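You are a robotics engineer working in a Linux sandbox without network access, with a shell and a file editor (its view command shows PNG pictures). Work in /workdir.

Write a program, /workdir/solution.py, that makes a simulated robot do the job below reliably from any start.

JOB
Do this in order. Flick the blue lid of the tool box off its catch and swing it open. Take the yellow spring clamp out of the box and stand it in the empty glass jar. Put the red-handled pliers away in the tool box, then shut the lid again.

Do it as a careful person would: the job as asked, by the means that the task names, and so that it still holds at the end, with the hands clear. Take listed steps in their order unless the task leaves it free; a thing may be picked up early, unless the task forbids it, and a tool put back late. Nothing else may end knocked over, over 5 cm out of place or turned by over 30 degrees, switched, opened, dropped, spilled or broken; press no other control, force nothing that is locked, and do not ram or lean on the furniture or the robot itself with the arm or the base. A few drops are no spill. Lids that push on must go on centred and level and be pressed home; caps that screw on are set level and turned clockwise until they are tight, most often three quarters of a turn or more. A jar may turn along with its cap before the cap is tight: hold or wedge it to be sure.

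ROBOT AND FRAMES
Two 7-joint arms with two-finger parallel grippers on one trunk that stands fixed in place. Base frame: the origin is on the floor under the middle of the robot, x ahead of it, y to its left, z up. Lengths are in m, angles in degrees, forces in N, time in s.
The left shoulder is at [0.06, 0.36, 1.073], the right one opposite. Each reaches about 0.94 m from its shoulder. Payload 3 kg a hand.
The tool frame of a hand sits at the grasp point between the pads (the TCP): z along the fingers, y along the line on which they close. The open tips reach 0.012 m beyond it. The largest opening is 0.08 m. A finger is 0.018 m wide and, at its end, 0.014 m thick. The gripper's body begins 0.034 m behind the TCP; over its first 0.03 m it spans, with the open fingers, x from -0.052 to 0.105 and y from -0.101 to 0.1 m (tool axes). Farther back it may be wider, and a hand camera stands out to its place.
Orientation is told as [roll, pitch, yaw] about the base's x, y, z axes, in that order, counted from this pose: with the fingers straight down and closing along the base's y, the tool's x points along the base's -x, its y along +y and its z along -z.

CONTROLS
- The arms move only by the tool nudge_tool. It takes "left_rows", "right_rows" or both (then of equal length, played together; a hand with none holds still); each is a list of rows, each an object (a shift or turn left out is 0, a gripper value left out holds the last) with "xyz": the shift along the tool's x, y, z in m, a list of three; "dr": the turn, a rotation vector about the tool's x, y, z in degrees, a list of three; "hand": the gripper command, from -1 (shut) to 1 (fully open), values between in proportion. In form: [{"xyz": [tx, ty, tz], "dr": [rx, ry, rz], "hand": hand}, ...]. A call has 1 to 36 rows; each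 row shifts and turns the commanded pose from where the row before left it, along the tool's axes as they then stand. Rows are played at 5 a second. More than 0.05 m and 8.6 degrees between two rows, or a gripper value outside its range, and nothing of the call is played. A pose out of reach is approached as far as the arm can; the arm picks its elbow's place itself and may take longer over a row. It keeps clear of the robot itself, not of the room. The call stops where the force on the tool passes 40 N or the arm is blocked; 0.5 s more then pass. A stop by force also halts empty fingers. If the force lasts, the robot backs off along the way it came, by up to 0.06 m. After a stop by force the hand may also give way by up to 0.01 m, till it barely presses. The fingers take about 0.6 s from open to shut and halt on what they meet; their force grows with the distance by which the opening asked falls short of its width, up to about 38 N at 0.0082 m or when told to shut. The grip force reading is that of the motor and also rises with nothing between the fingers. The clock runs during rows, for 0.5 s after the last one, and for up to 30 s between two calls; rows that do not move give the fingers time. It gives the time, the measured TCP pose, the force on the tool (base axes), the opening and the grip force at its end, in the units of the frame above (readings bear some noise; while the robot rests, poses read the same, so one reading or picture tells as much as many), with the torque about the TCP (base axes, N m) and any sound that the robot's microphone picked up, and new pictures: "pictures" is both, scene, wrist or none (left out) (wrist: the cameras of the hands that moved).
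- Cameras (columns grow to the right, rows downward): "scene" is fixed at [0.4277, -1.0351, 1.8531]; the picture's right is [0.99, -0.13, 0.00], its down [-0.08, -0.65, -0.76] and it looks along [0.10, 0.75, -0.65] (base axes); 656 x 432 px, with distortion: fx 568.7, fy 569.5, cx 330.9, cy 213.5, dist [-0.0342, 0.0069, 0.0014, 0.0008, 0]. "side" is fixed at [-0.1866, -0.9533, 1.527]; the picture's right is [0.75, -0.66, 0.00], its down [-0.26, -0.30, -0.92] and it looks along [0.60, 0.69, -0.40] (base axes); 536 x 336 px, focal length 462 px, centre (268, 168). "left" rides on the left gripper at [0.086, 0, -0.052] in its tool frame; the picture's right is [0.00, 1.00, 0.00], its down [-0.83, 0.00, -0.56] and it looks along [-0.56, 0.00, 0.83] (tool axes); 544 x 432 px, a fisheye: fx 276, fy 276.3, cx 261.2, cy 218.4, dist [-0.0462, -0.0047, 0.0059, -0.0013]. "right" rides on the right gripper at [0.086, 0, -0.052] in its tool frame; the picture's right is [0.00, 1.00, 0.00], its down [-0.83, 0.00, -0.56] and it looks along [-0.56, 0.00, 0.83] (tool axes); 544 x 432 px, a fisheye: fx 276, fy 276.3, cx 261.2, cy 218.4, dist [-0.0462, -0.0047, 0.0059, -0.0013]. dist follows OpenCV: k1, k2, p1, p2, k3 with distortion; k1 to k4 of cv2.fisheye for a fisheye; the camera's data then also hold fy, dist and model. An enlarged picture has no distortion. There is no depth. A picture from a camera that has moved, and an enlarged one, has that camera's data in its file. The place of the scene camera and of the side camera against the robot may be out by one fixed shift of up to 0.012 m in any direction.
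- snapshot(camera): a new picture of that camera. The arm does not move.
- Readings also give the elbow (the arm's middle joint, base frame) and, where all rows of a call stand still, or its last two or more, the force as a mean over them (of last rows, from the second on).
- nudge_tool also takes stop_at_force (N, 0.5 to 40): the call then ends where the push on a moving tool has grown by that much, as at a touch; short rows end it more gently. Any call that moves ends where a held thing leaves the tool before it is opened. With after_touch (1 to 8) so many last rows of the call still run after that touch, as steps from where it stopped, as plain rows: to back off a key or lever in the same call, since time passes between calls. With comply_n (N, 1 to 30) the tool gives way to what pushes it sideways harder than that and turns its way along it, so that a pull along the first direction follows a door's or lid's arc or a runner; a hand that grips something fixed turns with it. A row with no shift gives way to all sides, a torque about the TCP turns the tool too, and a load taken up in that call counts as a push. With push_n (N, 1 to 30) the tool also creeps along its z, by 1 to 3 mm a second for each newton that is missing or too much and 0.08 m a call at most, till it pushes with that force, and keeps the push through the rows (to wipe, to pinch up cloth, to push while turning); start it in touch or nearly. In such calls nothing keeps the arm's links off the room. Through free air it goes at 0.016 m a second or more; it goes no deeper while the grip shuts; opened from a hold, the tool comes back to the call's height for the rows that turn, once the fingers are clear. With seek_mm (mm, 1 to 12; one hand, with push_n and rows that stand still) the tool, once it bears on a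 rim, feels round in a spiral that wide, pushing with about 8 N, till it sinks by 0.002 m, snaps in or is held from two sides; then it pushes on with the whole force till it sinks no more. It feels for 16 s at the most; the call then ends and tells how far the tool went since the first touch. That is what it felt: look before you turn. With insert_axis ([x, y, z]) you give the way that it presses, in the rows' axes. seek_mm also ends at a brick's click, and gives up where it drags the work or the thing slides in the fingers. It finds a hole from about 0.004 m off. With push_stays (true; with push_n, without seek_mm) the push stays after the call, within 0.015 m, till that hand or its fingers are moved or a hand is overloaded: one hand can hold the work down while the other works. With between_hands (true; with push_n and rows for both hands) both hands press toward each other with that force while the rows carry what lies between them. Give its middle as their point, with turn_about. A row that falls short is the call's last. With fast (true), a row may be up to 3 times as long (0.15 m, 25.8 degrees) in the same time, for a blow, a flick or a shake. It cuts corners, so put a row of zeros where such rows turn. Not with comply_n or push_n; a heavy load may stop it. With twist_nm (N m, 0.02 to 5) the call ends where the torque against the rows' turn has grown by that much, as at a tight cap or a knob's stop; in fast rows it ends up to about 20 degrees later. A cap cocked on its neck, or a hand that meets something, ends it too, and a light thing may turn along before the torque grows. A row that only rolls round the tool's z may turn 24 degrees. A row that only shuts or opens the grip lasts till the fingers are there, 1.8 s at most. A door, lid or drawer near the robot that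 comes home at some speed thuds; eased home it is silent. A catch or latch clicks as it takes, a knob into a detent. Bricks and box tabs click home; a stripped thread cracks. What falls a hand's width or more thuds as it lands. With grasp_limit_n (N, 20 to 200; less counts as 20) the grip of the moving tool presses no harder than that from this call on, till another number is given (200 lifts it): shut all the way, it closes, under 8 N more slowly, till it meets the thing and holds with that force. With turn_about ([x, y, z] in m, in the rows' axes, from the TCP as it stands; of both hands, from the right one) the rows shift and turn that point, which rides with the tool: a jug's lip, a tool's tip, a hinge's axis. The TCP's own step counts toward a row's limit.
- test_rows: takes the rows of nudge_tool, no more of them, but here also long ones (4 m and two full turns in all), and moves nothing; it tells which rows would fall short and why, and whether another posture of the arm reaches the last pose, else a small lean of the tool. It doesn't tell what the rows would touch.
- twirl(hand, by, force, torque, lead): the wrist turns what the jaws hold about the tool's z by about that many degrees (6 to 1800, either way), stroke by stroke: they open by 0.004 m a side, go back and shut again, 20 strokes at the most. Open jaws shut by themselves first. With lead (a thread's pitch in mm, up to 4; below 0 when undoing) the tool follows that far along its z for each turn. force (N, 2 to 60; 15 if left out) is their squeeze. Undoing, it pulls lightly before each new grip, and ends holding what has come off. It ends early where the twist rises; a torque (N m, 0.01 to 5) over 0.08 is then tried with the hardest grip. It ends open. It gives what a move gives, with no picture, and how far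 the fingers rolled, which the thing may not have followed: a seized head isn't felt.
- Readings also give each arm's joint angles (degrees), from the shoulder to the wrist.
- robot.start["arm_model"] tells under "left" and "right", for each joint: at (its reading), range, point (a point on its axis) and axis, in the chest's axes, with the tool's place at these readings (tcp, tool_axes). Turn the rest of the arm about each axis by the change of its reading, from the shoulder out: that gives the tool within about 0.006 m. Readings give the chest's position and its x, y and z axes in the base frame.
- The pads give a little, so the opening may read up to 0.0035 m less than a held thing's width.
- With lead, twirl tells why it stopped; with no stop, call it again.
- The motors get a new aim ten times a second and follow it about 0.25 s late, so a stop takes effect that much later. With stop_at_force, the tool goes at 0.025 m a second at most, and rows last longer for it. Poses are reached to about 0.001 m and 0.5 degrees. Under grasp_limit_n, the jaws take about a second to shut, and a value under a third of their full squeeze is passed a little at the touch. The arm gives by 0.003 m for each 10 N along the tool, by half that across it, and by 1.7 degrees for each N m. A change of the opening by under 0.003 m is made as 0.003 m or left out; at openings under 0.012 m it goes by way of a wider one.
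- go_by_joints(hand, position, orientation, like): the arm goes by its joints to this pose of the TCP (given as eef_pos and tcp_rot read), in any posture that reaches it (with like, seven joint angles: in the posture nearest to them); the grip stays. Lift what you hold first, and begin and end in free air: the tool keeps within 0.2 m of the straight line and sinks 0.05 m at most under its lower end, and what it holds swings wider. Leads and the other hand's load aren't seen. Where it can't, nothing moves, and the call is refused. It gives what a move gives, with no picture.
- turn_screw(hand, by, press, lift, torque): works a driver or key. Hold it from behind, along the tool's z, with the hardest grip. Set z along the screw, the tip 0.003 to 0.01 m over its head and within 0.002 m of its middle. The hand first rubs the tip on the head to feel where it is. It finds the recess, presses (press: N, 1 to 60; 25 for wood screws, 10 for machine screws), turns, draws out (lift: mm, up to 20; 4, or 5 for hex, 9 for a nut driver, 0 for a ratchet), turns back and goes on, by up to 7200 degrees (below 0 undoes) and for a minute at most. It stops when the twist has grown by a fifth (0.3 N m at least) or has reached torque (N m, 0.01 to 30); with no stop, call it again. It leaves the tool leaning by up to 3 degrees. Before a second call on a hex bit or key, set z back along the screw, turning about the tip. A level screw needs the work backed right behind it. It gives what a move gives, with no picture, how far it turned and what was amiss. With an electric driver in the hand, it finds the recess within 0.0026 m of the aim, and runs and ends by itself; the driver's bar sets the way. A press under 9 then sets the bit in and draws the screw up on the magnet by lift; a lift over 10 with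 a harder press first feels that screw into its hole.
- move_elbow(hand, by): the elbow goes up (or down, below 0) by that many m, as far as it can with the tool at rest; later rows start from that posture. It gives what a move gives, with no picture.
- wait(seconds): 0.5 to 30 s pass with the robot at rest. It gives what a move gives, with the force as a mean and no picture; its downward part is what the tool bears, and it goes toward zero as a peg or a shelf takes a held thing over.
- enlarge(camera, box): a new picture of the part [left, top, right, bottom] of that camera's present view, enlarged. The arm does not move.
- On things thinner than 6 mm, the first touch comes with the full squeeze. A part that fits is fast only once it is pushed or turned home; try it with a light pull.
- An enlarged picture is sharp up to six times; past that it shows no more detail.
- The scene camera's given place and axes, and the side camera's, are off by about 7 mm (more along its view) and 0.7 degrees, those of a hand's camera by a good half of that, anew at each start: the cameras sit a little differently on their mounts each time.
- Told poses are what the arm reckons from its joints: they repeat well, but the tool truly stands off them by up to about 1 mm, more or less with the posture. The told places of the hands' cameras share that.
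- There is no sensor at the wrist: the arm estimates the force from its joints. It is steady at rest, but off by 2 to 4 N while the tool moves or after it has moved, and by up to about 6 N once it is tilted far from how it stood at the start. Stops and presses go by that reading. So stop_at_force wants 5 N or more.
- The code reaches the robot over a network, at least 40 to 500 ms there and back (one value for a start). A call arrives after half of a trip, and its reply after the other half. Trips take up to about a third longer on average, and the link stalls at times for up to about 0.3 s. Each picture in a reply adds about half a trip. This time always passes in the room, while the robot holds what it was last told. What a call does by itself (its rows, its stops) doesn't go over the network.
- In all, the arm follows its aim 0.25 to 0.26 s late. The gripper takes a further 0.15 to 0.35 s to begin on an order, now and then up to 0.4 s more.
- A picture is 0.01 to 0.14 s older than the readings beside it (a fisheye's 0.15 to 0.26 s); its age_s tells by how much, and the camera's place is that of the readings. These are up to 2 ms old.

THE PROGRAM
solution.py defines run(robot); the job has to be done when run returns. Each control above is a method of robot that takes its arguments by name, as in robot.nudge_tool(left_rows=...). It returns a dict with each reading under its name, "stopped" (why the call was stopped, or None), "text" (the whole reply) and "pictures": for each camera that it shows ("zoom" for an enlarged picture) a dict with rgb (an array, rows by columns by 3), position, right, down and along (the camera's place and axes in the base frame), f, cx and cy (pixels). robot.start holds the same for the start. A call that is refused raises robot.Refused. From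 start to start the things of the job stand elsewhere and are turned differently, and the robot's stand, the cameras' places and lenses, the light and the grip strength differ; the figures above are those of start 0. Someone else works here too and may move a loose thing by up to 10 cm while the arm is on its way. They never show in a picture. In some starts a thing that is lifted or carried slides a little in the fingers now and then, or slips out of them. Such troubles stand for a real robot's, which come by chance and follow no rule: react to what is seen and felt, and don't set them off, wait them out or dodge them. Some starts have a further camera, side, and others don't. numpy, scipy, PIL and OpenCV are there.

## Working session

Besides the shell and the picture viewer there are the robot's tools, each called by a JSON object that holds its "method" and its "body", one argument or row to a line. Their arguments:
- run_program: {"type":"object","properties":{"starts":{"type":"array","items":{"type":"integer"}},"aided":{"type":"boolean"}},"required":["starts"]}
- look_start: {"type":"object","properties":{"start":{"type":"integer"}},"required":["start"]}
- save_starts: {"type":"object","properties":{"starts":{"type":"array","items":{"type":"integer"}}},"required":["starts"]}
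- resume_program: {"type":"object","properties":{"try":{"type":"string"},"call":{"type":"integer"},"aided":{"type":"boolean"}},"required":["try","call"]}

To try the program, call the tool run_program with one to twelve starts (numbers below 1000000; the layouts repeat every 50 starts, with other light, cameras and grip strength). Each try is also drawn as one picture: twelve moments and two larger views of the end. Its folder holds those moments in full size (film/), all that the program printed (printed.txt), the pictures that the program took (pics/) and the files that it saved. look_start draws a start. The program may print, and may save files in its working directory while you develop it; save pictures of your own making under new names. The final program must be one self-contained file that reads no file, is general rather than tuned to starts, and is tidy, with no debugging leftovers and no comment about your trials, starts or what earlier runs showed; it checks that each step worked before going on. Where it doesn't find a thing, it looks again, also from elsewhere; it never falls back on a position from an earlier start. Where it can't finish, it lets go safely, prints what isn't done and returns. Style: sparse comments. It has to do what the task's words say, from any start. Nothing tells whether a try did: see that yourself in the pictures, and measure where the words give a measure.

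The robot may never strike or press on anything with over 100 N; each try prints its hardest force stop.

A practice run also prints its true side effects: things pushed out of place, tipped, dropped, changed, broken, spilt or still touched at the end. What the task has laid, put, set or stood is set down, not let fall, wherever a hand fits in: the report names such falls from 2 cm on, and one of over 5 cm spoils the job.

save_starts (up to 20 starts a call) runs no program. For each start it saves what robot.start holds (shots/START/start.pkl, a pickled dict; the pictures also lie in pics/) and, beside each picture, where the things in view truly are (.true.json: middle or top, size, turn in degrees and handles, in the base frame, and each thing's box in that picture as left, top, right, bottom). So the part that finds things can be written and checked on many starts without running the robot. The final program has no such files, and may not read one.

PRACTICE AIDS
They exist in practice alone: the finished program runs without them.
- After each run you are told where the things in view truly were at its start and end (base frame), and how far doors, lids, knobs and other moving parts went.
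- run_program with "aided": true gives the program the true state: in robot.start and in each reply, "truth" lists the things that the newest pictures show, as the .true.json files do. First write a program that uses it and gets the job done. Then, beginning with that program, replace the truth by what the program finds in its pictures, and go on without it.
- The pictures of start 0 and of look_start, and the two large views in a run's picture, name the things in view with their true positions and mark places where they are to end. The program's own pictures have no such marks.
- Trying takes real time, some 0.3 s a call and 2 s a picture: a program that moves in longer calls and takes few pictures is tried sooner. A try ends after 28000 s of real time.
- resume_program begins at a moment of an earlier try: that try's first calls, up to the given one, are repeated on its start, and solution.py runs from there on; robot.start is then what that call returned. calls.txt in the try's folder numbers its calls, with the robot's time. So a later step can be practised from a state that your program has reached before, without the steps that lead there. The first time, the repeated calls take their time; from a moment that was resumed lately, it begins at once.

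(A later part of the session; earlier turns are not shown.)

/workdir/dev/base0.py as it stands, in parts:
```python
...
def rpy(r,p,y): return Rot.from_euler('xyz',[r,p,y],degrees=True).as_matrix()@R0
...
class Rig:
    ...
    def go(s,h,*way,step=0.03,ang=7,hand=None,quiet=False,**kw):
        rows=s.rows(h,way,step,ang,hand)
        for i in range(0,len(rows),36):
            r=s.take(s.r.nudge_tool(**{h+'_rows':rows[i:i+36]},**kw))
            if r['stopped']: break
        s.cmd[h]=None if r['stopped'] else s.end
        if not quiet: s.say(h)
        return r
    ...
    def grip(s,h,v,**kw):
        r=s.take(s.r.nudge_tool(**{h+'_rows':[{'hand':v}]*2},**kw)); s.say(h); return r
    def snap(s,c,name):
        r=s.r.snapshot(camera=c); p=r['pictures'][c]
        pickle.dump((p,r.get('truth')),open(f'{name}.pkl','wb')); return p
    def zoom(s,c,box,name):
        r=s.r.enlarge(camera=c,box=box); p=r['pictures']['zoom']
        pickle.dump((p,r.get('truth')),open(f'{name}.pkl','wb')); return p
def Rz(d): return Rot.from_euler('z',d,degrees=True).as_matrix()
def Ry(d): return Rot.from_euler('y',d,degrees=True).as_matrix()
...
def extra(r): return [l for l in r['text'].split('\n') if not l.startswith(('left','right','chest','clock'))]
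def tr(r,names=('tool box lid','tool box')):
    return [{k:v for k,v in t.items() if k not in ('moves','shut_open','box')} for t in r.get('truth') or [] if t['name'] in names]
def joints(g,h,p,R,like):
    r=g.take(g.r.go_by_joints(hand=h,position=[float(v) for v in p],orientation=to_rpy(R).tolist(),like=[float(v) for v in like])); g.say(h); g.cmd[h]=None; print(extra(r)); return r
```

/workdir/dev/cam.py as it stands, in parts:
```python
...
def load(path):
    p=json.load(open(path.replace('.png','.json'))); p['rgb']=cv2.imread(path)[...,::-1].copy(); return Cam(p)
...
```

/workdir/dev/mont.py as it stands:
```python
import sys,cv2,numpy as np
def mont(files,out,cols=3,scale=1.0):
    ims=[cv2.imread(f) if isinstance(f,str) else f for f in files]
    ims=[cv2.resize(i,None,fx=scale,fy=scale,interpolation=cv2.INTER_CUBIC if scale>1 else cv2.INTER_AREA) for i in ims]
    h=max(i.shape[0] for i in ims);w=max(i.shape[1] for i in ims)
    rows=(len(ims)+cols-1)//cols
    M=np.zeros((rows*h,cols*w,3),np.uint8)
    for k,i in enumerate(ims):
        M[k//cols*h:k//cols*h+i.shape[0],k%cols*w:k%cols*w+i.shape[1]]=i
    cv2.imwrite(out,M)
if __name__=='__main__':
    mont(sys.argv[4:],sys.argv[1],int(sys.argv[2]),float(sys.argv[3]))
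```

View /tmp/m.png

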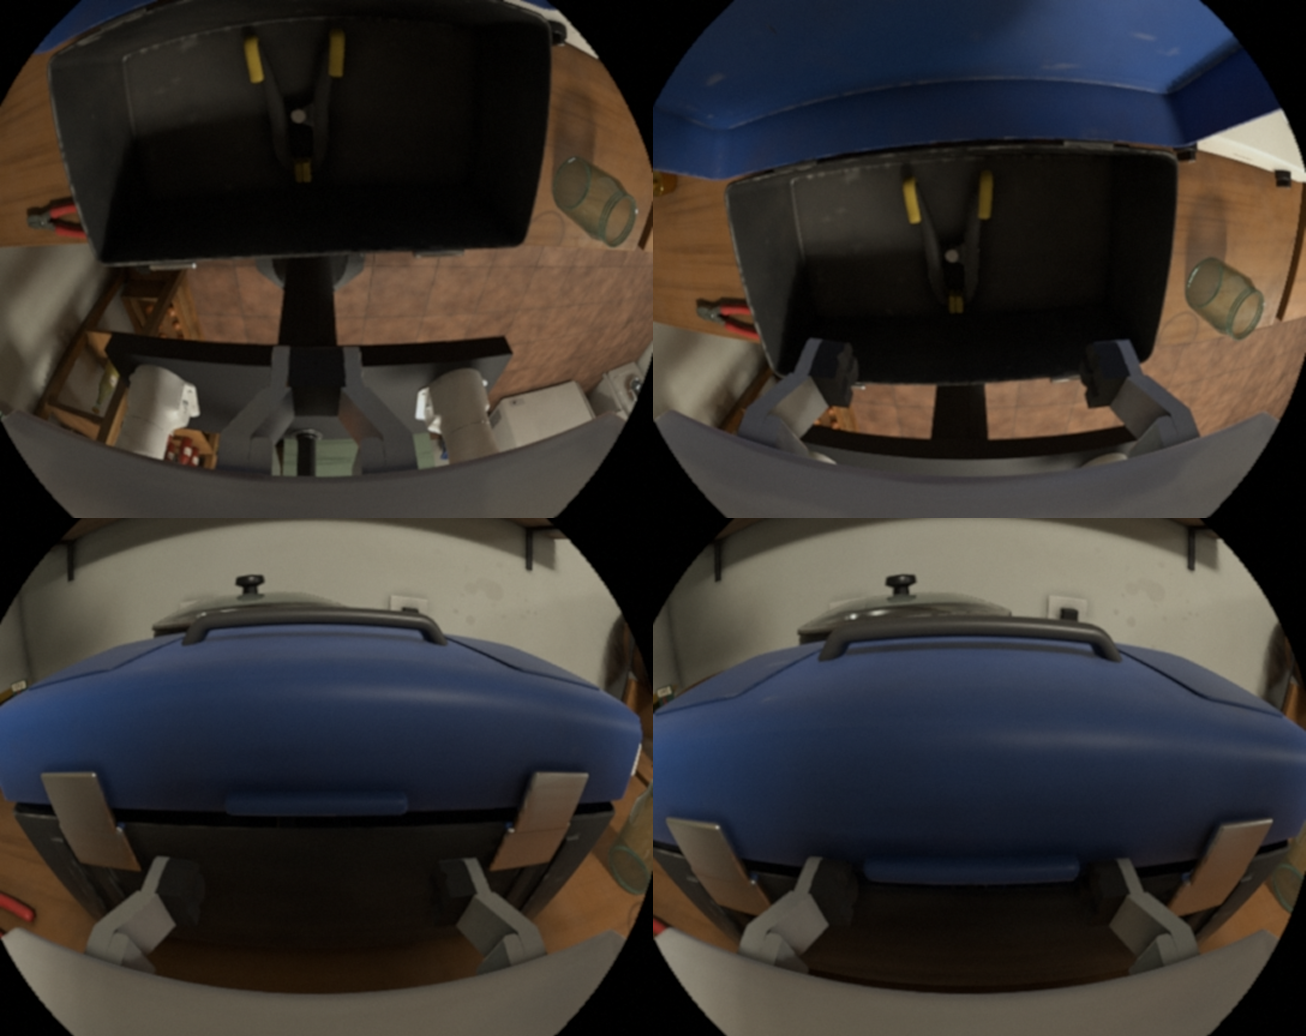

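```bash
cd /workdir; python3 - <<'E'
import json,glob
import collections
c=collections.Counter()
for s in range(50):
    T={}
    for f in glob.glob(f'shots/{s}/pics/*.true.json'):
        for t in json.load(open(f))['things']: T[t['name']]=t
    l=T['tool box lid'];j=T['preserving jar'];p=T['pliers']
    cc=l['centre']
    print(s,cc[:2],'jar %.3f %.3f'%(j['centre'][0]-cc[0],j['centre'][1]-cc[1]),'pl %.3f %.3f %d'%(p['centre'][0]-cc[0],p['centre'][1]-cc[1],p['yaw']))
E
cat > dev/e11.py <<'E'
import warnings; warnings.simplefilter('ignore')
def run(robot):
    g=Rig(robot)
    def st():
        t=tr(robot.snapshot(camera='scene')); print('   ',[(x.get('centre'),x.get('now'),x.get('tilt'),x.get('yaw')) for x in t if 'centre' in x]); return t
    R=rpy(0,-90,0)@Rz(180)
    piv=np.array([0.791,0,0.944])
    r=g.go('right',([0.569,0,0.925],R),step=0.004); print(extra(r))
    g.go('right',([0.54,0,0.96],R),hand=1)
    def pose(a,sh=0):
        Q=Ry(a*0.45)@R
        c=piv+[sh,0,0]+Ry(a)@np.array([-0.213,0,0.006])
        return c-Q@[-0.0055,0,0.008],Q
    g.go('right',pose(2.4),step=0.005)
    g.snap('right','b')
    g.grip('right',-1)
    def arc(a0,a1,s0,s1,**k):
        n=int(abs(a1-a0)/3)+2
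        r=g.go('right',*[pose(a,s) for a,s in zip(np.linspace(a0,a1,n),np.linspace(s0,s1,n))][1:],step=0.02,**k); print(a1,extra(r)); 
    for a0,a1,s0,s1 in ((2.4,10,0,-0.02),(10,45,-.02,-.02),(45,80,-.02,-.02),(80,95,-.02,-.02),(95,101,-.02,-.02),(101,104,-.02,-.02)):
        arc(a0,a1,s0,s1); st()
    g.snap('right','c')
    g.grip('right',1); st()
    p,Q=g.pose('right')
    g.go('right',(p+[-0.05,0,0.02],Q))
    g.snap('right','d')
    g.snap('left','e')
E
cat dev/base0.py dev/e11.py > solution.py
```

```text
0 [0.679, 0.0] jar -0.069 -0.373 pl -0.119 0.346 86
1 [0.679, 0.05] jar -0.129 -0.413 pl -0.090 0.366 -60
2 [0.679, 0.0] jar -0.027 -0.477 pl -0.068 0.284 169
3 [0.729, 0.0] jar -0.049 -0.390 pl -0.052 0.483 -141
4 [0.679, 0.05] jar -0.069 -0.509 pl -0.091 0.436 -171
5 [0.629, 0.0] jar -0.125 -0.366 pl -0.088 0.461 50
6 [0.629, 0.0] jar -0.040 -0.378 pl -0.017 0.407 -72
7 [0.679, 0.0] jar -0.092 -0.512 pl -0.026 0.313 49
8 [0.629, 0.0] jar -0.091 -0.312 pl -0.106 0.486 121
9 [0.679, 0.0] jar -0.126 -0.300 pl -0.078 0.373 102
10 [0.629, 0.0] jar -0.117 -0.416 pl -0.024 0.286 20
11 [0.679, 0.0] jar -0.119 -0.515 pl -0.126 0.396 -94
12 [0.679, 0.0] jar -0.070 -0.402 pl -0.029 0.268 -173
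13 [0.679, 0.0] jar -0.029 -0.498 pl -0.107 0.462 -86
14 [0.629, 0.0] jar -0.060 -0.436 pl -0.012 0.355 -27
15 [0.679, 0.0] jar -0.040 -0.367 pl -0.129 0.444 -111
16 [0.679, 0.0] jar -0.055 -0.536 pl -0.103 0.408 89
17 [0.679, 0.0] jar -0.122 -0.280 pl -0.030 0.424 42
18 [0.629, 0.0] jar -0.015 -0.291 pl -0.045 0.522 -146
19 [0.729, 0.0] jar -0.102 -0.386 pl -0.027 0.262 1
20 [0.679, 0.0] jar -0.064 -0.432 pl -0.029 0.416 66
21 [0.679, 0.0] jar -0.074 -0.367 pl -0.069 0.373 84
22 [0.729, 0.05] jar -0.119 -0.475 pl -0.087 0.404 -81
23 [0.679, 0.05] jar -0.059 -0.473 pl -0.109 0.450 -105
24 [0.579, 0.0] jar -0.111 -0.394 pl -0.039 0.487 66
25 [0.679, 0.0] jar -0.129 -0.485 pl -0.065 0.522 96
26 [0.629, 0.05] jar -0.098 -0.382 pl -0.048 0.540 146
27 [0.679, 0.0] jar -0.087 -0.410 pl -0.129 0.325 93
28 [0.729, 0.0] jar -0.087 -0.432 pl -0.086 0.529 -61
29 [0.679, 0.0] jar -0.042 -0.363 pl -0.049 0.407 -149
30 [0.629, 0.0] jar -0.115 -0.329 pl -0.021 0.328 -78
31 [0.679, 0.0] jar -0.068 -0.482 pl -0.052 0.484 175
32 [0.679, 0.05] jar -0.081 -0.330 pl -0.079 0.391 -3
33 [0.729, 0.0] jar -0.078 -0.513 pl -0.111 0.473 -18
34 [0.679, 0.0] jar -0.045 -0.434 pl -0.087 0.407 128
35 [0.679, 0.05] jar -0.122 -0.278 pl -0.023 0.330 52
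36 [0.679, 0.0] jar -0.112 -0.380 pl -0.043 0.327 -171
37 [0.729, 0.0] jar -0.129 -0.535 pl -0.022 0.350 -59
38 [0.729, 0.0] jar -0.120 -0.377 pl -0.151 0.332 88
39 [0.629, 0.0] jar -0.043 -0.492 pl -0.080 0.349 2
40 [0.679, 0.0] jar -0.020 -0.283 pl -0.077 0.497 -7
41 [0.729, 0.0] jar -0.061 -0.339 pl -0.026 0.368 -24
42 [0.679, 0.0] jar -0.032 -0.442 pl -0.014 0.454 41
43 [0.515, -0.445] jar -0.390 -0.362 pl 0.355 0.399 -176
44 [0.629, 0.05] jar -0.072 -0.288 pl -0.123 0.312 -70
45 [0.679, 0.0] jar -0.048 -0.491 pl -0.065 0.253 -171
46 [0.679, 0.0] jar -0.048 -0.475 pl -0.066 0.353 41
47 [0.679, 0.0] jar -0.043 -0.385 pl -0.050 0.408 58
48 [0.679, 0.0] jar -0.122 -0.341 pl -0.048 0.464 -161
49 [0.679, 0.0] jar -0.090 -0.289 pl -0.028 0.345 91
```

{"method": "resume_program", "body": {
  "try": "runs/011_start0",
  "call": 6,
  "aided": true
}}

```text
start 0: the program ran to its end; ended at 49 s after 23 calls; force stops 0; side effects: none; picture: runs/015_start0/film.png
truly, at the start (base frame, m): tool box lid middle [0.679, 0.0, 0.987], turned to -0.0 degrees (shut 0.0, open 105.0); preserving jar middle [0.61, -0.373, 0.876], turned -143.0 degrees; pliers middle [0.56, 0.346, 0.828], turned 86.0 degrees; cheese safe right door middle [0.439, 0.57, 1.3], turned to 0.0 degrees (shut 0.0, open 95.0)
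truly, at the end (base frame, m): tool box lid middle [0.841, -0.002, 1.037], turned to 105.0 degrees (shut 0.0, open 105.0); spring clamp middle [0.664, -0.023, 0.835], turned 180.0 degrees; preserving jar middle [0.61, -0.373, 0.876], turned -143.0 degrees; pliers middle [0.56, 0.346, 0.828], turned 86.0 degrees; tool box top [0.666, -0.001, 0.824], turned -90.0 degrees; slow cooker lid middle [0.963, 0.09, 1.025], turned -90.0 degrees; tool box middle [0.666, -0.001, 0.881], turned -90.0 degrees; raisins tin middle [1.09, -0.01, 1.357], turned -85.0 degrees; slow cooker middle [0.963, 0.09, 0.91], turned -90.0 degrees; vanilla tin middle [1.09, 0.114, 1.357], turned -94.0 degrees; poppy tin middle [1.09, -0.134, 1.357], turned -95.0 degrees; raisins tin lid middle [1.089, -0.011, 1.42], turned to -0.0 degrees (shut 0.0, open 105.0); cheese safe right door middle [0.439, 0.57, 1.3], turned to 0.0 degrees (shut 0.0, open 95.0); vanilla tin lid middle [1.089, 0.114, 1.42], turned to -0.0 degrees (shut 0.0, open 105.0); poppy tin lid middle [1.088, -0.134, 1.42], turned to -0.0 degrees (shut 0.0, open 105.0); left hot plate heat dial middle [0.793, -0.265, 0.863], turned to 210.0 degrees (shut 210.0, open 0.0)
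truly, parts that move: tool box lid turns from 0 (shut) to 105 (open) degrees: -0 at the start, -0 to 105 on the way, 105 at the end; cheese safe right door turns from 0 (shut) to 95 (open) degrees: 0 at the start, 0 to 0 on the way, 0 at the end; jam table spoon drawer slides from 0 (shut) to 352 (open) mm: 0 at the start, 0 to 0 on the way, 0 at the end; left hot plate heat dial turns from 210 (shut) to 0 (open) degrees: 210 at the start, 210 to 210 on the way, 210 at the end; jam table lid drawer slides from 0 (shut) to 352 (open) mm: 0 at the start, 0 to 0 on the way, 0 at the end; slow cooker heat dial turns from 210 (shut) to 0 (open) degrees: 210 at the start, 210 to 210 on the way, 210 at the end; raisins tin lid turns from 0 (shut) to 105 (open) degrees: -0 at the start, -0 to -0 on the way, -0 at the end; vanilla tin lid turns from 0 (shut) to 105 (open) degrees: -0 at the start, -0 to -0 on the way, -0 at the end
right 15.5 [0.5687, -0.0003, 0.9258] [-104.8, 90.0, 75.2] F [0.5, 3.5, 5.1] op 0.0 27.2 q [45.6, 25.6, 2.1, 129.5, -130.0, 74.1, -19.3] None 
[]
right 17.1 [0.539, -0.0006, 0.9608] [-97.5, 90.0, 82.2] F [0.3, 3.4, 2.3] op 0.0797 0.2 q [46.9, 18.4, 3.5, 134.7, -126.7, 74.0, -22.0] None 
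right 19.7 [0.5694, -0.0001, 0.965] [-4.7, 89.0, 175.2] F [-3.6, 2.5, 3.8] op 0.0797 0.1 q [44.9, 19.7, 2.2, 130.7, -128.8, 69.9, -23.1] None 
right 22.8 [0.5698, -0.0002, 0.965] [-4.2, 88.8, 175.8] F [-1.0, 3.1, 3.6] op 0.0699 37.8 q [44.8, 19.6, 2.2, 130.7, -128.9, 69.5, -23.1] None 
right 24.4 [0.5549, -0.0005, 0.9937] [0.2, 85.2, 179.7] F [2.3, 3.3, -0.7] op 0.0699 37.7 q [44.5, 13.3, 3.0, 132.9, -124.8, 64.2, -27.8] None 
10 []
    [([0.674, -0.001, 1.005], 9.8, None, None), ([0.667, -0.001, 0.881], None, 0, -90.0)]
right 28.7 [0.6188, -0.0007, 1.1084] [0.0, 70.1, 179.7] F [0.0, 2.9, -0.3] op 0.0699 38.1 q [37.5, 6.0, -0.5, 119.3, -105.2, 36.1, -56.9] None 
45 []
    [([0.726, -0.001, 1.05], 44.8, None, None), ([0.666, -0.001, 0.882], None, 0, -90.0)]
right 32.9 [0.736, -0.0014, 1.1667] [-0.2, 54.0, 179.6] F [-2.1, -0.2, 3.9] op 0.0699 38.3 q [27.4, 18.8, 2.1, 94.9, -58.2, 28.5, -107.2] None 
80 []
    [([0.795, -0.002, 1.057], 79.5, None, None), ([0.666, -0.001, 0.881], None, 0, -90.0)]
right 35.9 [0.7923, -0.0015, 1.1688] [-0.3, 47.4, 179.4] F [-1.0, -1.3, 6.3] op 0.0699 37.6 q [22.4, 29.2, 7.4, 78.6, -43.1, 35.8, -124.7] None 
95 []
    [([0.823, -0.002, 1.048], 94.3, None, None), ([0.666, -0.001, 0.881], None, 0, -90.0)]
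right 38.3 [0.8151, -0.0017, 1.1655] [-0.3, 44.6, 179.4] F [0.6, 0.6, 6.9] op 0.0699 37.9 q [21.1, 34.7, 9.4, 69.8, -38.7, 40.4, -130.6] None 
101 []
    [([0.833, -0.002, 1.042], 100.3, None, None), ([0.666, -0.001, 0.881], None, 0, -90.0)]
right 40.5 [0.8265, -0.002, 1.1627] [-0.3, 43.5, 179.4] F [0.6, -0.6, 6.8] op 0.0699 37.8 q [20.8, 37.8, 10.1, 65.0, -37.1, 42.7, -133.0] None 
104 []
    [([0.838, -0.002, 1.039], 103.4, None, None), ([0.666, -0.001, 0.881], None, 0, -90.0)]
right 45.0 [0.827, -0.002, 1.1627] [-0.3, 43.5, 179.4] F [-1.7, 0.8, 1.8] op 0.0799 0.1 q [20.8, 37.9, 10.2, 64.8, -37.1, 42.7, -133.1] None 
    [([0.841, -0.002, 1.037], 105.0, None, None), ([0.666, -0.001, 0.881], None, 0, -90.0)]
right 47.2 [0.7762, -0.0025, 1.1836] [-0.3, 43.6, 179.4] F [0.6, 2.0, 1.8] op 0.0799 0.1 q [20.9, 26.7, 10.4, 79.2, -38.6, 40.5, -128.7] None
```

View /workdir/runs/015_start0/film.png

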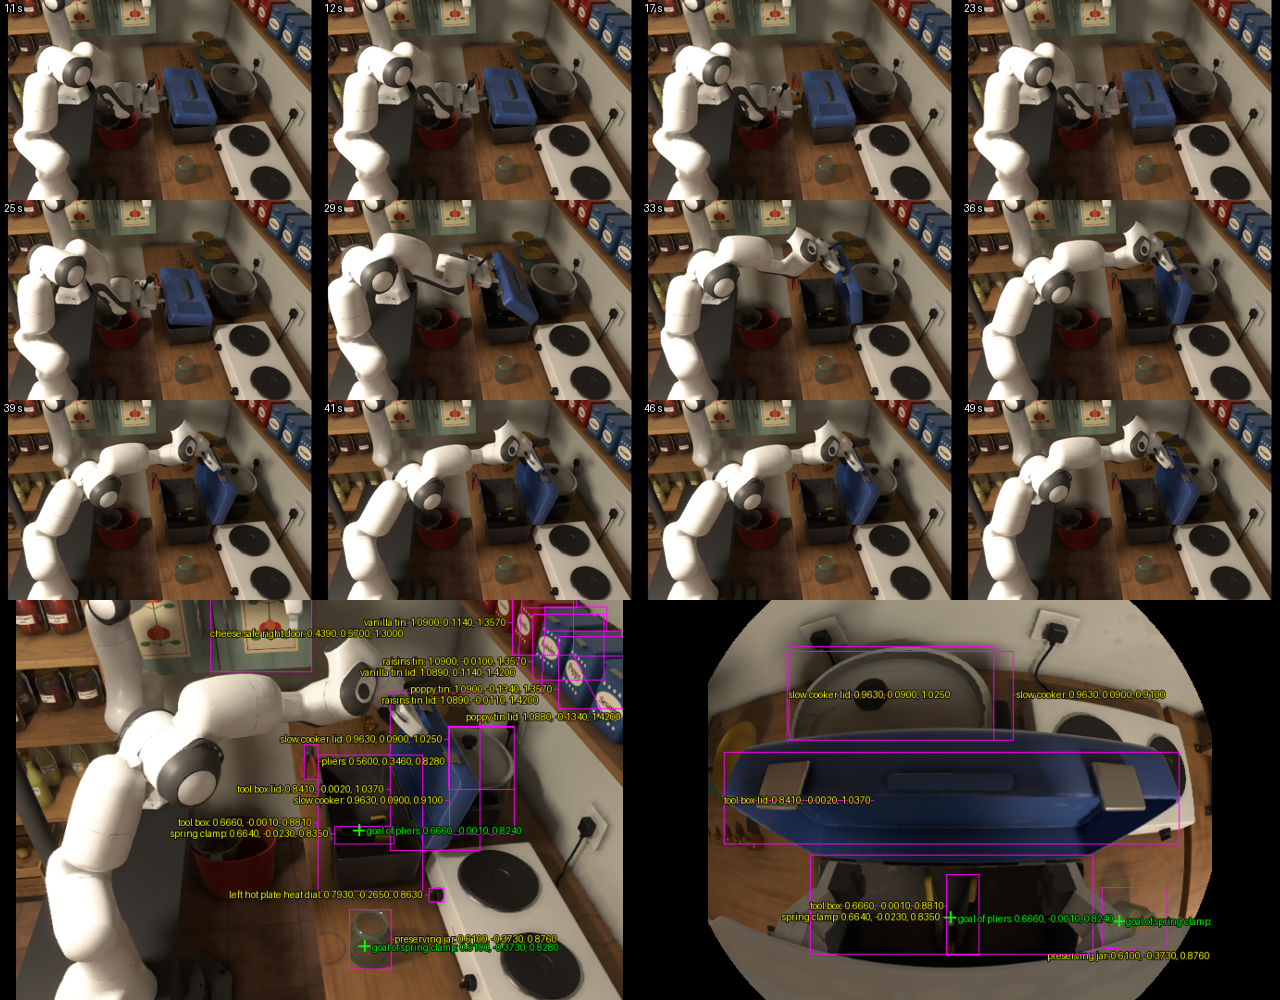

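```bash
cd /workdir; cat runs/015_start0/calls.txt | cut -c1-150; ls runs/015_start0/pics; python3 dev/mont.py /tmp/m.png 2 1.2 runs/015_start0/pics/*right.png runs/015_start0/pics/*left.png
```

```text
1 3.9 s go_by_joints
2 6.7 s nudge_tool
3 8.1 s nudge_tool
4 9.7 s nudge_tool
5 11.1 s nudge_tool
6 11.7 s snapshot
7 15.5 s nudge_tool
8 17.1 s nudge_tool
9 19.7 s nudge_tool
10 20.2 s snapshot
11 22.8 s nudge_tool
12 24.4 s nudge_tool
13 25.0 s snapshot
14 28.7 s nudge_tool
15 29.2 s snapshot
16 32.9 s nudge_tool
17 33.4 s snapshot
18 35.9 s nudge_tool
19 36.4 s snapshot
20 38.3 s nudge_tool
21 38.9 s snapshot
22 40.5 s nudge_tool
23 41.0 s snapshot
24 41.8 s snapshot
25 45.0 s nudge_tool
26 45.5 s snapshot
27 47.2 s nudge_tool
28 47.8 s snapshot
29 48.6 s snapshot
009_scene.json
009_scene.png
014_right.json
014_right.png
018_scene.json
018_scene.png
020_scene.json
020_scene.png
022_scene.json
022_scene.png
024_scene.json
024_scene.png
026_scene.json
026_scene.png
028_scene.json
028_scene.png
029_right.json
029_right.png
031_scene.json
031_scene.png
033_right.json
033_right.png
034_left.json
034_left.png
```

View /tmp/m.png

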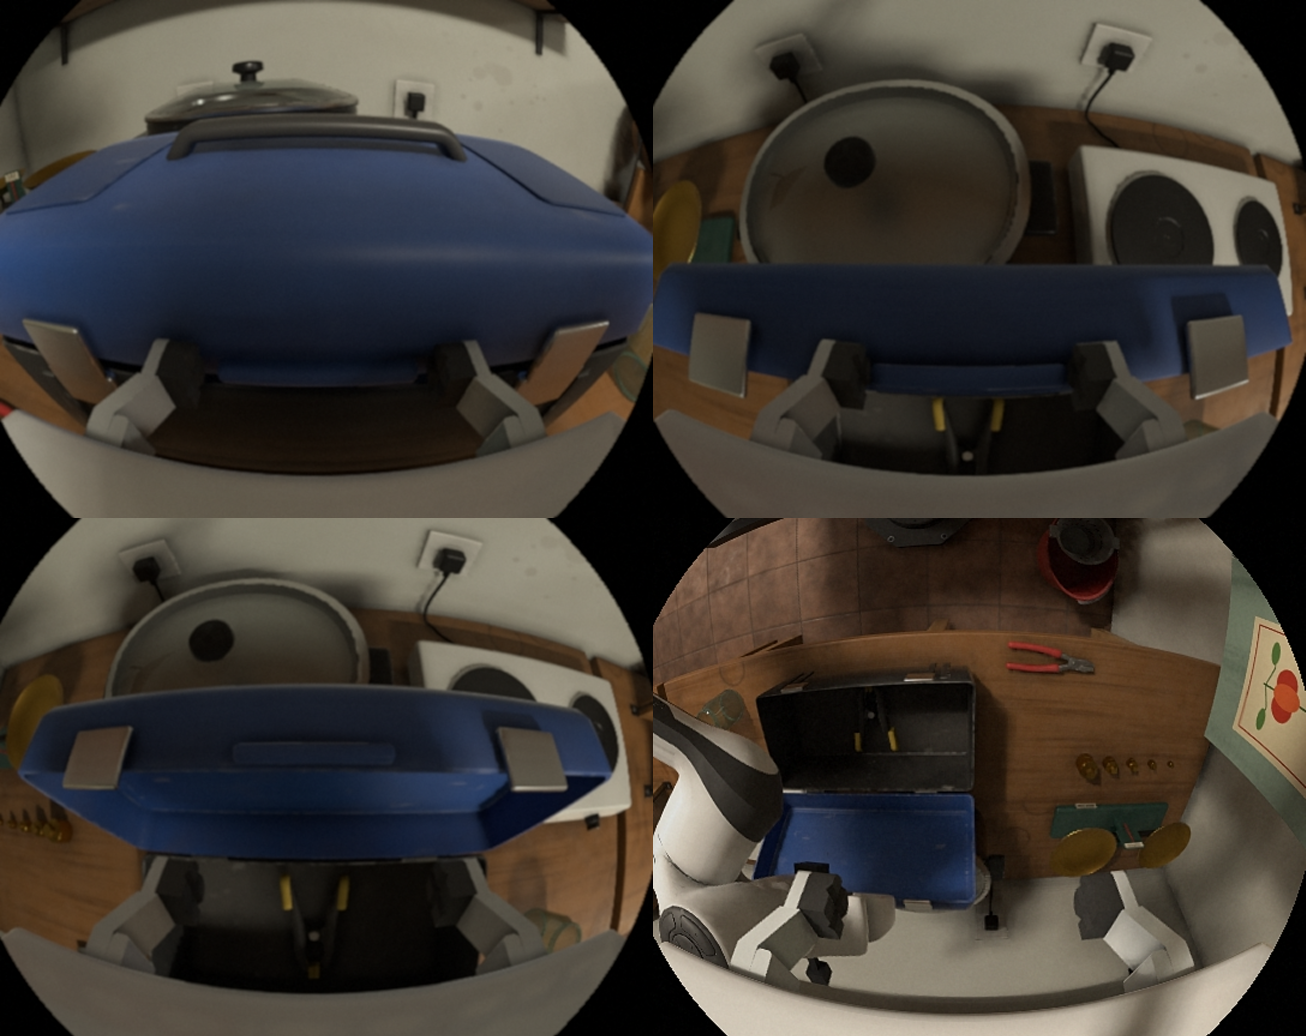

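```bash
cd /workdir; cat > dev/e12.py <<'E'
import warnings; warnings.simplefilter('ignore')
def run(robot):
    g=Rig(robot)
    def st(c='right'):
        t=tr(robot.snapshot(camera=c),('spring clamp','tool box')); print('   ',t); return t
    R=rpy(0,-90,0)@Rz(180)
    g.go('right',([0.6,-0.05,1.15],Ry(60)@R))
    joints(g,'right',[0.6,-0.05,1.15],rpy(0,0,0),[30,10,0,100,0,90,30])
    g.zoom('side',[150,0,400,160],'h1')
    g.snap('left','h2')
    g.go('right',([0.69,-0.001,1.0],rpy(0,0,0)))
    st()
    g.go('right',([0.69,-0.001,0.9],rpy(0,0,0)))
    st()
    g.go('right',([0.69,-0.001,0.838],rpy(0,0,0)),stop_at_force=10)
    st()
    for w in (0.064,0.058,0.052,0.046,0.04,0.0):
        g.grip('right',w/0.04-1); st()
    g.go('right',([0.69,-0.001,1.0],rpy(0,0,0)))
    st()
E
cat dev/base0.py dev/e12.py > solution.py
```

```text
(no output)
```

{"method": "resume_program", "body": {
  "try": "runs/015_start0",
  "call": 27,
  "aided": true
}}

```text
start 0: the program ran to its end; ended at 84 s after 24 calls; force stops 0; side effects: spring clamp is still touched; spring clamp/arm is still touched; picture: runs/016_start0/film.png
truly, at the start (base frame, m): tool box lid middle [0.679, 0.0, 0.987], turned to -0.0 degrees (shut 0.0, open 105.0); preserving jar middle [0.61, -0.373, 0.876], turned -143.0 degrees; pliers middle [0.56, 0.346, 0.828], turned 86.0 degrees; cheese safe right door middle [0.439, 0.57, 1.3], turned to 0.0 degrees (shut 0.0, open 95.0)
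truly, at the end (base frame, m): tool box lid middle [0.841, -0.002, 1.037], turned to 105.0 degrees (shut 0.0, open 105.0); spring clamp middle [0.662, -0.02, 0.997], turned -169.0 degrees; preserving jar middle [0.61, -0.373, 0.876], turned -143.0 degrees; pliers middle [0.56, 0.346, 0.828], turned 86.0 degrees; tool box top [0.666, -0.001, 0.824], turned -90.0 degrees; tool box middle [0.666, -0.001, 0.882], turned -90.0 degrees; slow cooker lid middle [0.963, 0.09, 1.025], turned -90.0 degrees; jam table spoon drawer middle [0.759, -0.092, 0.715], slid to 0.0 (shut 0.0, open 0.352); slow cooker middle [0.963, 0.09, 0.91], turned -90.0 degrees; left hot plate heat dial middle [0.793, -0.265, 0.863], turned to 210.0 degrees (shut 210.0, open 0.0); jam table lid drawer middle [0.759, 0.271, 0.715], slid to 0.0 (shut 0.0, open 0.352); cheese safe right door middle [0.439, 0.57, 1.3], turned to 0.0 degrees (shut 0.0, open 95.0)
truly, parts that move: tool box lid turns from 0 (shut) to 105 (open) degrees: -0 at the start, -0 to 105 on the way, 105 at the end; cheese safe right door turns from 0 (shut) to 95 (open) degrees: 0 at the start, 0 to 0 on the way, 0 at the end; jam table spoon drawer slides from 0 (shut) to 352 (open) mm: 0 at the start, 0 to 0 on the way, 0 at the end; left hot plate heat dial turns from 210 (shut) to 0 (open) degrees: 210 at the start, 210 to 210 on the way, 210 at the end; jam table lid drawer slides from 0 (shut) to 352 (open) mm: 0 at the start, 0 to 0 on the way, 0 at the end; raisins tin lid turns from 0 (shut) to 105 (open) degrees: -0 at the start, -0 to -0 on the way, -0 at the end; vanilla tin lid turns from 0 (shut) to 105 (open) degrees: -0 at the start, -0 to -0 on the way, -0 at the end; poppy tin lid turns from 0 (shut) to 105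 (open) degrees: -0 at the start, -0 to -0 on the way, -0 at the end
8], 'handles': [[0.694, 0.008, 0.835]]}, {'name': 'tool box', 'top': [0.666, -0.001, 0.824], 'size': [0.374, 0.182], 'yaw': -90.0}, {'name': 'tool box', 'centre': [0.666, -0.001, 0.882], 'size': [0.4, 0.208, 0.123], 'yaw': -90.0, 'tilt': 0, 'foot_top_z': [0.82, 0.943]}]
right 75.8 [0.6904, -0.0003, 0.8388] [0.2, -0.2, -0.2] F [-0.9, -1.3, 1.2] op 0.0536 37.0 q [35.2, 47.6, -7.0, 82.1, 6.8, 50.4, 26.3] None 
    [{'name': 'spring clamp', 'centre': [0.662, -0.02, 0.835], 'size': [0.152, 0.043, 0.023], 'yaw': -169.0, 'tilt': 0, 'foot_top_z': [0.823, 0.848], 'handles': [[0.694, 0.008, 0.835]]}, {'name': 'tool box', 'top': [0.666, -0.001, 0.824], 'size': [0.374, 0.182], 'yaw': -90.0}, {'name': 'tool box', 'centre': [0.666, -0.001, 0.882], 'size': [0.4, 0.208, 0.123], 'yaw': -90.0, 'tilt': 0, 'foot_top_z': [0.82, 0.943]}]
right 78.0 [0.6904, -0.0003, 0.8388] [0.2, -0.2, -0.3] F [-1.0, -1.3, 1.2] op 0.0536 37.2 q [35.2, 47.6, -7.0, 82.1, 6.8, 50.4, 26.3] None 
    [{'name': 'spring clamp', 'centre': [0.662, -0.02, 0.835], 'size': [0.152, 0.043, 0.023], 'yaw': -169.0, 'tilt': 0, 'foot_top_z': [0.823, 0.848], 'handles': [[0.694, 0.008, 0.835]]}, {'name': 'tool box', 'top': [0.666, -0.001, 0.824], 'size': [0.374, 0.182], 'yaw': -90.0}, {'name': 'tool box', 'centre': [0.666, -0.001, 0.882], 'size': [0.4, 0.208, 0.123], 'yaw': -90.0, 'tilt': 0, 'foot_top_z': [0.82, 0.943]}]
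right 80.3 [0.6904, -0.0003, 0.8388] [0.2, -0.2, -0.3] F [-1.1, -1.4, 1.2] op 0.0536 37.2 q [35.2, 47.6, -7.0, 82.1, 6.8, 50.4, 26.3] None 
    [{'name': 'spring clamp', 'centre': [0.662, -0.02, 0.835], 'size': [0.152, 0.043, 0.023], 'yaw': -169.0, 'tilt': 0, 'foot_top_z': [0.823, 0.848], 'handles': [[0.694, 0.008, 0.835]]}, {'name': 'tool box', 'top': [0.666, -0.001, 0.824], 'size': [0.374, 0.182], 'yaw': -90.0}, {'name': 'tool box', 'centre': [0.666, -0.001, 0.882], 'size': [0.4, 0.208, 0.123], 'yaw': -90.0, 'tilt': 0, 'foot_top_z': [0.82, 0.943]}]
right 83.3 [0.6897, -0.0006, 1.0006] [0.1, -0.1, -0.3] F [-0.5, -0.9, -2.0] op 0.0536 36.5 q [35.3, 35.8, -7.5, 77.5, 4.8, 66.8, 27.5] None 
    [{'name': 'spring clamp', 'centre': [0.662, -0.02, 0.997], 'size': [0.152, 0.043, 0.023], 'yaw': -169.0, 'tilt': 0, 'foot_top_z': [0.985, 1.009], 'handles': [[0.693, 0.008, 0.997]]}, {'name': 'tool box', 'top': [0.666, -0.001, 0.824], 'size': [0.374, 0.182], 'yaw': -90.0}, {'name': 'tool box', 'centre': [0.666, -0.001, 0.882], 'size': [0.4, 0.208, 0.123], 'yaw': -90.0, 'tilt': 0, 'foot_top_z': [0.82, 0.943]}]
```

```bash
cd /workdir; cut -c1-230 runs/016_start0/printed.txt; ls runs/016_start0/pics/*.png; python3 dev/mont.py /tmp/m.png 4 0.7 runs/016_start0/pics/*right.png; python3 dev/mont.py /tmp/m2.png 2 1.3 runs/016_start0/pics/*zoom*.png runs/016_start0/pics/*left.png
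```

```text
right 49.8 [0.5997, -0.0497, 1.1508] [-0.2, 30.3, 179.9] F [0.8, 0.1, 1.8] op 0.0799 0.0 q [17.4, -1.6, 15.0, 117.2, -23.8, 40.5, -132.5] None 
right 54.8 [0.6006, -0.0498, 1.1502] [-0.2, 0.2, 0.1] F [0.1, -1.0, -0.7] op 0.0799 0.1 q [36.6, 11.5, -7.5, 92.0, 1.5, 76.8, 28.8] None 
[]
right 58.9 [0.69, -0.0009, 1.0005] [0.1, -0.1, 0.2] F [-0.7, -0.6, -0.4] op 0.0799 0.1 q [36.1, 36.0, -8.8, 77.4, 5.7, 66.9, 26.6] None 
    [{'name': 'spring clamp', 'centre': [0.664, -0.023, 0.835], 'size': [0.152, 0.043, 0.023], 'yaw': 180.0, 'tilt': 0, 'foot_top_z': [0.823, 0.848], 'handles': [[0.701, -0.001, 0.835]]}, {'name': 'tool box', 'top': [0.666, -0.001
right 61.5 [0.6903, -0.0003, 0.9011] [0.2, -0.2, 0.2] F [-1.2, -0.3, 0.1] op 0.0799 0.0 q [35.6, 42.1, -7.7, 82.1, 6.3, 56.0, 26.2] None 
    [{'name': 'spring clamp', 'centre': [0.664, -0.023, 0.835], 'size': [0.152, 0.043, 0.023], 'yaw': 180.0, 'tilt': 0, 'foot_top_z': [0.823, 0.848], 'handles': [[0.701, -0.001, 0.835]]}, {'name': 'tool box', 'top': [0.666, -0.001
right 65.7 [0.6904, -0.0003, 0.8385] [0.1, -0.1, 0.2] F [-0.7, -1.1, 1.0] op 0.0799 0.1 q [35.1, 47.7, -7.0, 82.1, 6.7, 50.5, 26.0] None 
    [{'name': 'spring clamp', 'centre': [0.664, -0.023, 0.835], 'size': [0.152, 0.043, 0.023], 'yaw': 180.0, 'tilt': 0, 'foot_top_z': [0.823, 0.848], 'handles': [[0.701, -0.001, 0.835]]}, {'name': 'tool box', 'top': [0.666, -0.001
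right 68.2 [0.6903, -0.0003, 0.8388] [0.2, -0.2, -0.2] F [-1.0, -1.3, 1.3] op 0.0629 11.9 q [35.2, 47.6, -7.0, 82.1, 6.8, 50.4, 26.3] stopped in row 2 (right hand): the held thing left the tool; the commanded pose is now the measu
    [{'name': 'spring clamp', 'centre': [0.663, -0.021, 0.835], 'size': [0.152, 0.043, 0.023], 'yaw': -174.0, 'tilt': 0, 'foot_top_z': [0.823, 0.848], 'handles': [[0.697, 0.004, 0.835]]}, {'name': 'tool box', 'top': [0.666, -0.001
right 70.7 [0.6903, -0.0003, 0.8388] [0.2, -0.2, -0.2] F [-1.0, -1.3, 1.1] op 0.0575 14.5 q [35.2, 47.6, -7.0, 82.1, 6.8, 50.4, 26.3] stopped in row 2 (right hand): the held thing left the tool; the commanded pose is now the measu
    [{'name': 'spring clamp', 'centre': [0.662, -0.021, 0.835], 'size': [0.152, 0.043, 0.023], 'yaw': -171.0, 'tilt': 0, 'foot_top_z': [0.823, 0.848], 'handles': [[0.695, 0.007, 0.835]]}, {'name': 'tool box', 'top': [0.666, -0.001
right 73.4 [0.6904, -0.0003, 0.8388] [0.2, -0.2, -0.2] F [-0.9, -1.2, 1.2] op 0.0537 17.3 q [35.2, 47.6, -7.0, 82.1, 6.8, 50.4, 26.3] None 
    [{'name': 'spring clamp', 'centre': [0.662, -0.02, 0.835], 'size': [0.152, 0.043, 0.023], 'yaw': -169.0, 'tilt': 0, 'foot_top_z': [0.823, 0.848], 'handles': [[0.694, 0.008, 0.835]]}, {'name': 'tool box', 'top': [0.666, -0.001,
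right 75.8 [0.6904, -0.0003, 0.8388] [0.2, -0.2, -0.2] F [-0.9, -1.3, 1.2] op 0.0536 37.0 q [35.2, 47.6, -7.0, 82.1, 6.8, 50.4, 26.3] None 
    [{'name': 'spring clamp', 'centre': [0.662, -0.02, 0.835], 'size': [0.152, 0.043, 0.023], 'yaw': -169.0, 'tilt': 0, 'foot_top_z': [0.823, 0.848], 'handles': [[0.694, 0.008, 0.835]]}, {'name': 'tool box', 'top': [0.666, -0.001,
right 78.0 [0.6904, -0.0003, 0.8388] [0.2, -0.2, -0.3] F [-1.0, -1.3, 1.2] op 0.0536 37.2 q [35.2, 47.6, -7.0, 82.1, 6.8, 50.4, 26.3] None 
    [{'name': 'spring clamp', 'centre': [0.662, -0.02, 0.835], 'size': [0.152, 0.043, 0.023], 'yaw': -169.0, 'tilt': 0, 'foot_top_z': [0.823, 0.848], 'handles': [[0.694, 0.008, 0.835]]}, {'name': 'tool box', 'top': [0.666, -0.001,
right 80.3 [0.6904, -0.0003, 0.8388] [0.2, -0.2, -0.3] F [-1.1, -1.4, 1.2] op 0.0536 37.2 q [35.2, 47.6, -7.0, 82.1, 6.8, 50.4, 26.3] None 
    [{'name': 'spring clamp', 'centre': [0.662, -0.02, 0.835], 'size': [0.152, 0.043, 0.023], 'yaw': -169.0, 'tilt': 0, 'foot_top_z': [0.823, 0.848], 'handles': [[0.694, 0.008, 0.835]]}, {'name': 'tool box', 'top': [0.666, -0.001,
right 83.3 [0.6897, -0.0006, 1.0006] [0.1, -0.1, -0.3] F [-0.5, -0.9, -2.0] op 0.0536 36.5 q [35.3, 35.8, -7.5, 77.5, 4.8, 66.8, 27.5] None 
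    [{'name': 'spring clamp', 'centre': [0.662, -0.02, 0.997], 'size': [0.152, 0.043, 0.023], 'yaw': -169.0, 'tilt': 0, 'foot_top_z': [0.985, 1.009], 'handles': [[0.693, 0.008, 0.997]]}, {'name': 'tool box', 'top': [0.666, -0.001,
runs/016_start0/pics/041_zoom.png
runs/016_start0/pics/042_left.png
runs/016_start0/pics/044_right.png
runs/016_start0/pics/047_right.png
runs/016_start0/pics/049_right.png
runs/016_start0/pics/052_right.png
runs/016_start0/pics/054_right.png
runs/016_start0/pics/057_right.png
runs/016_start0/pics/059_right.png
runs/016_start0/pics/061_right.png
runs/016_start0/pics/064_right.png
runs/016_start0/pics/066_right.png
```

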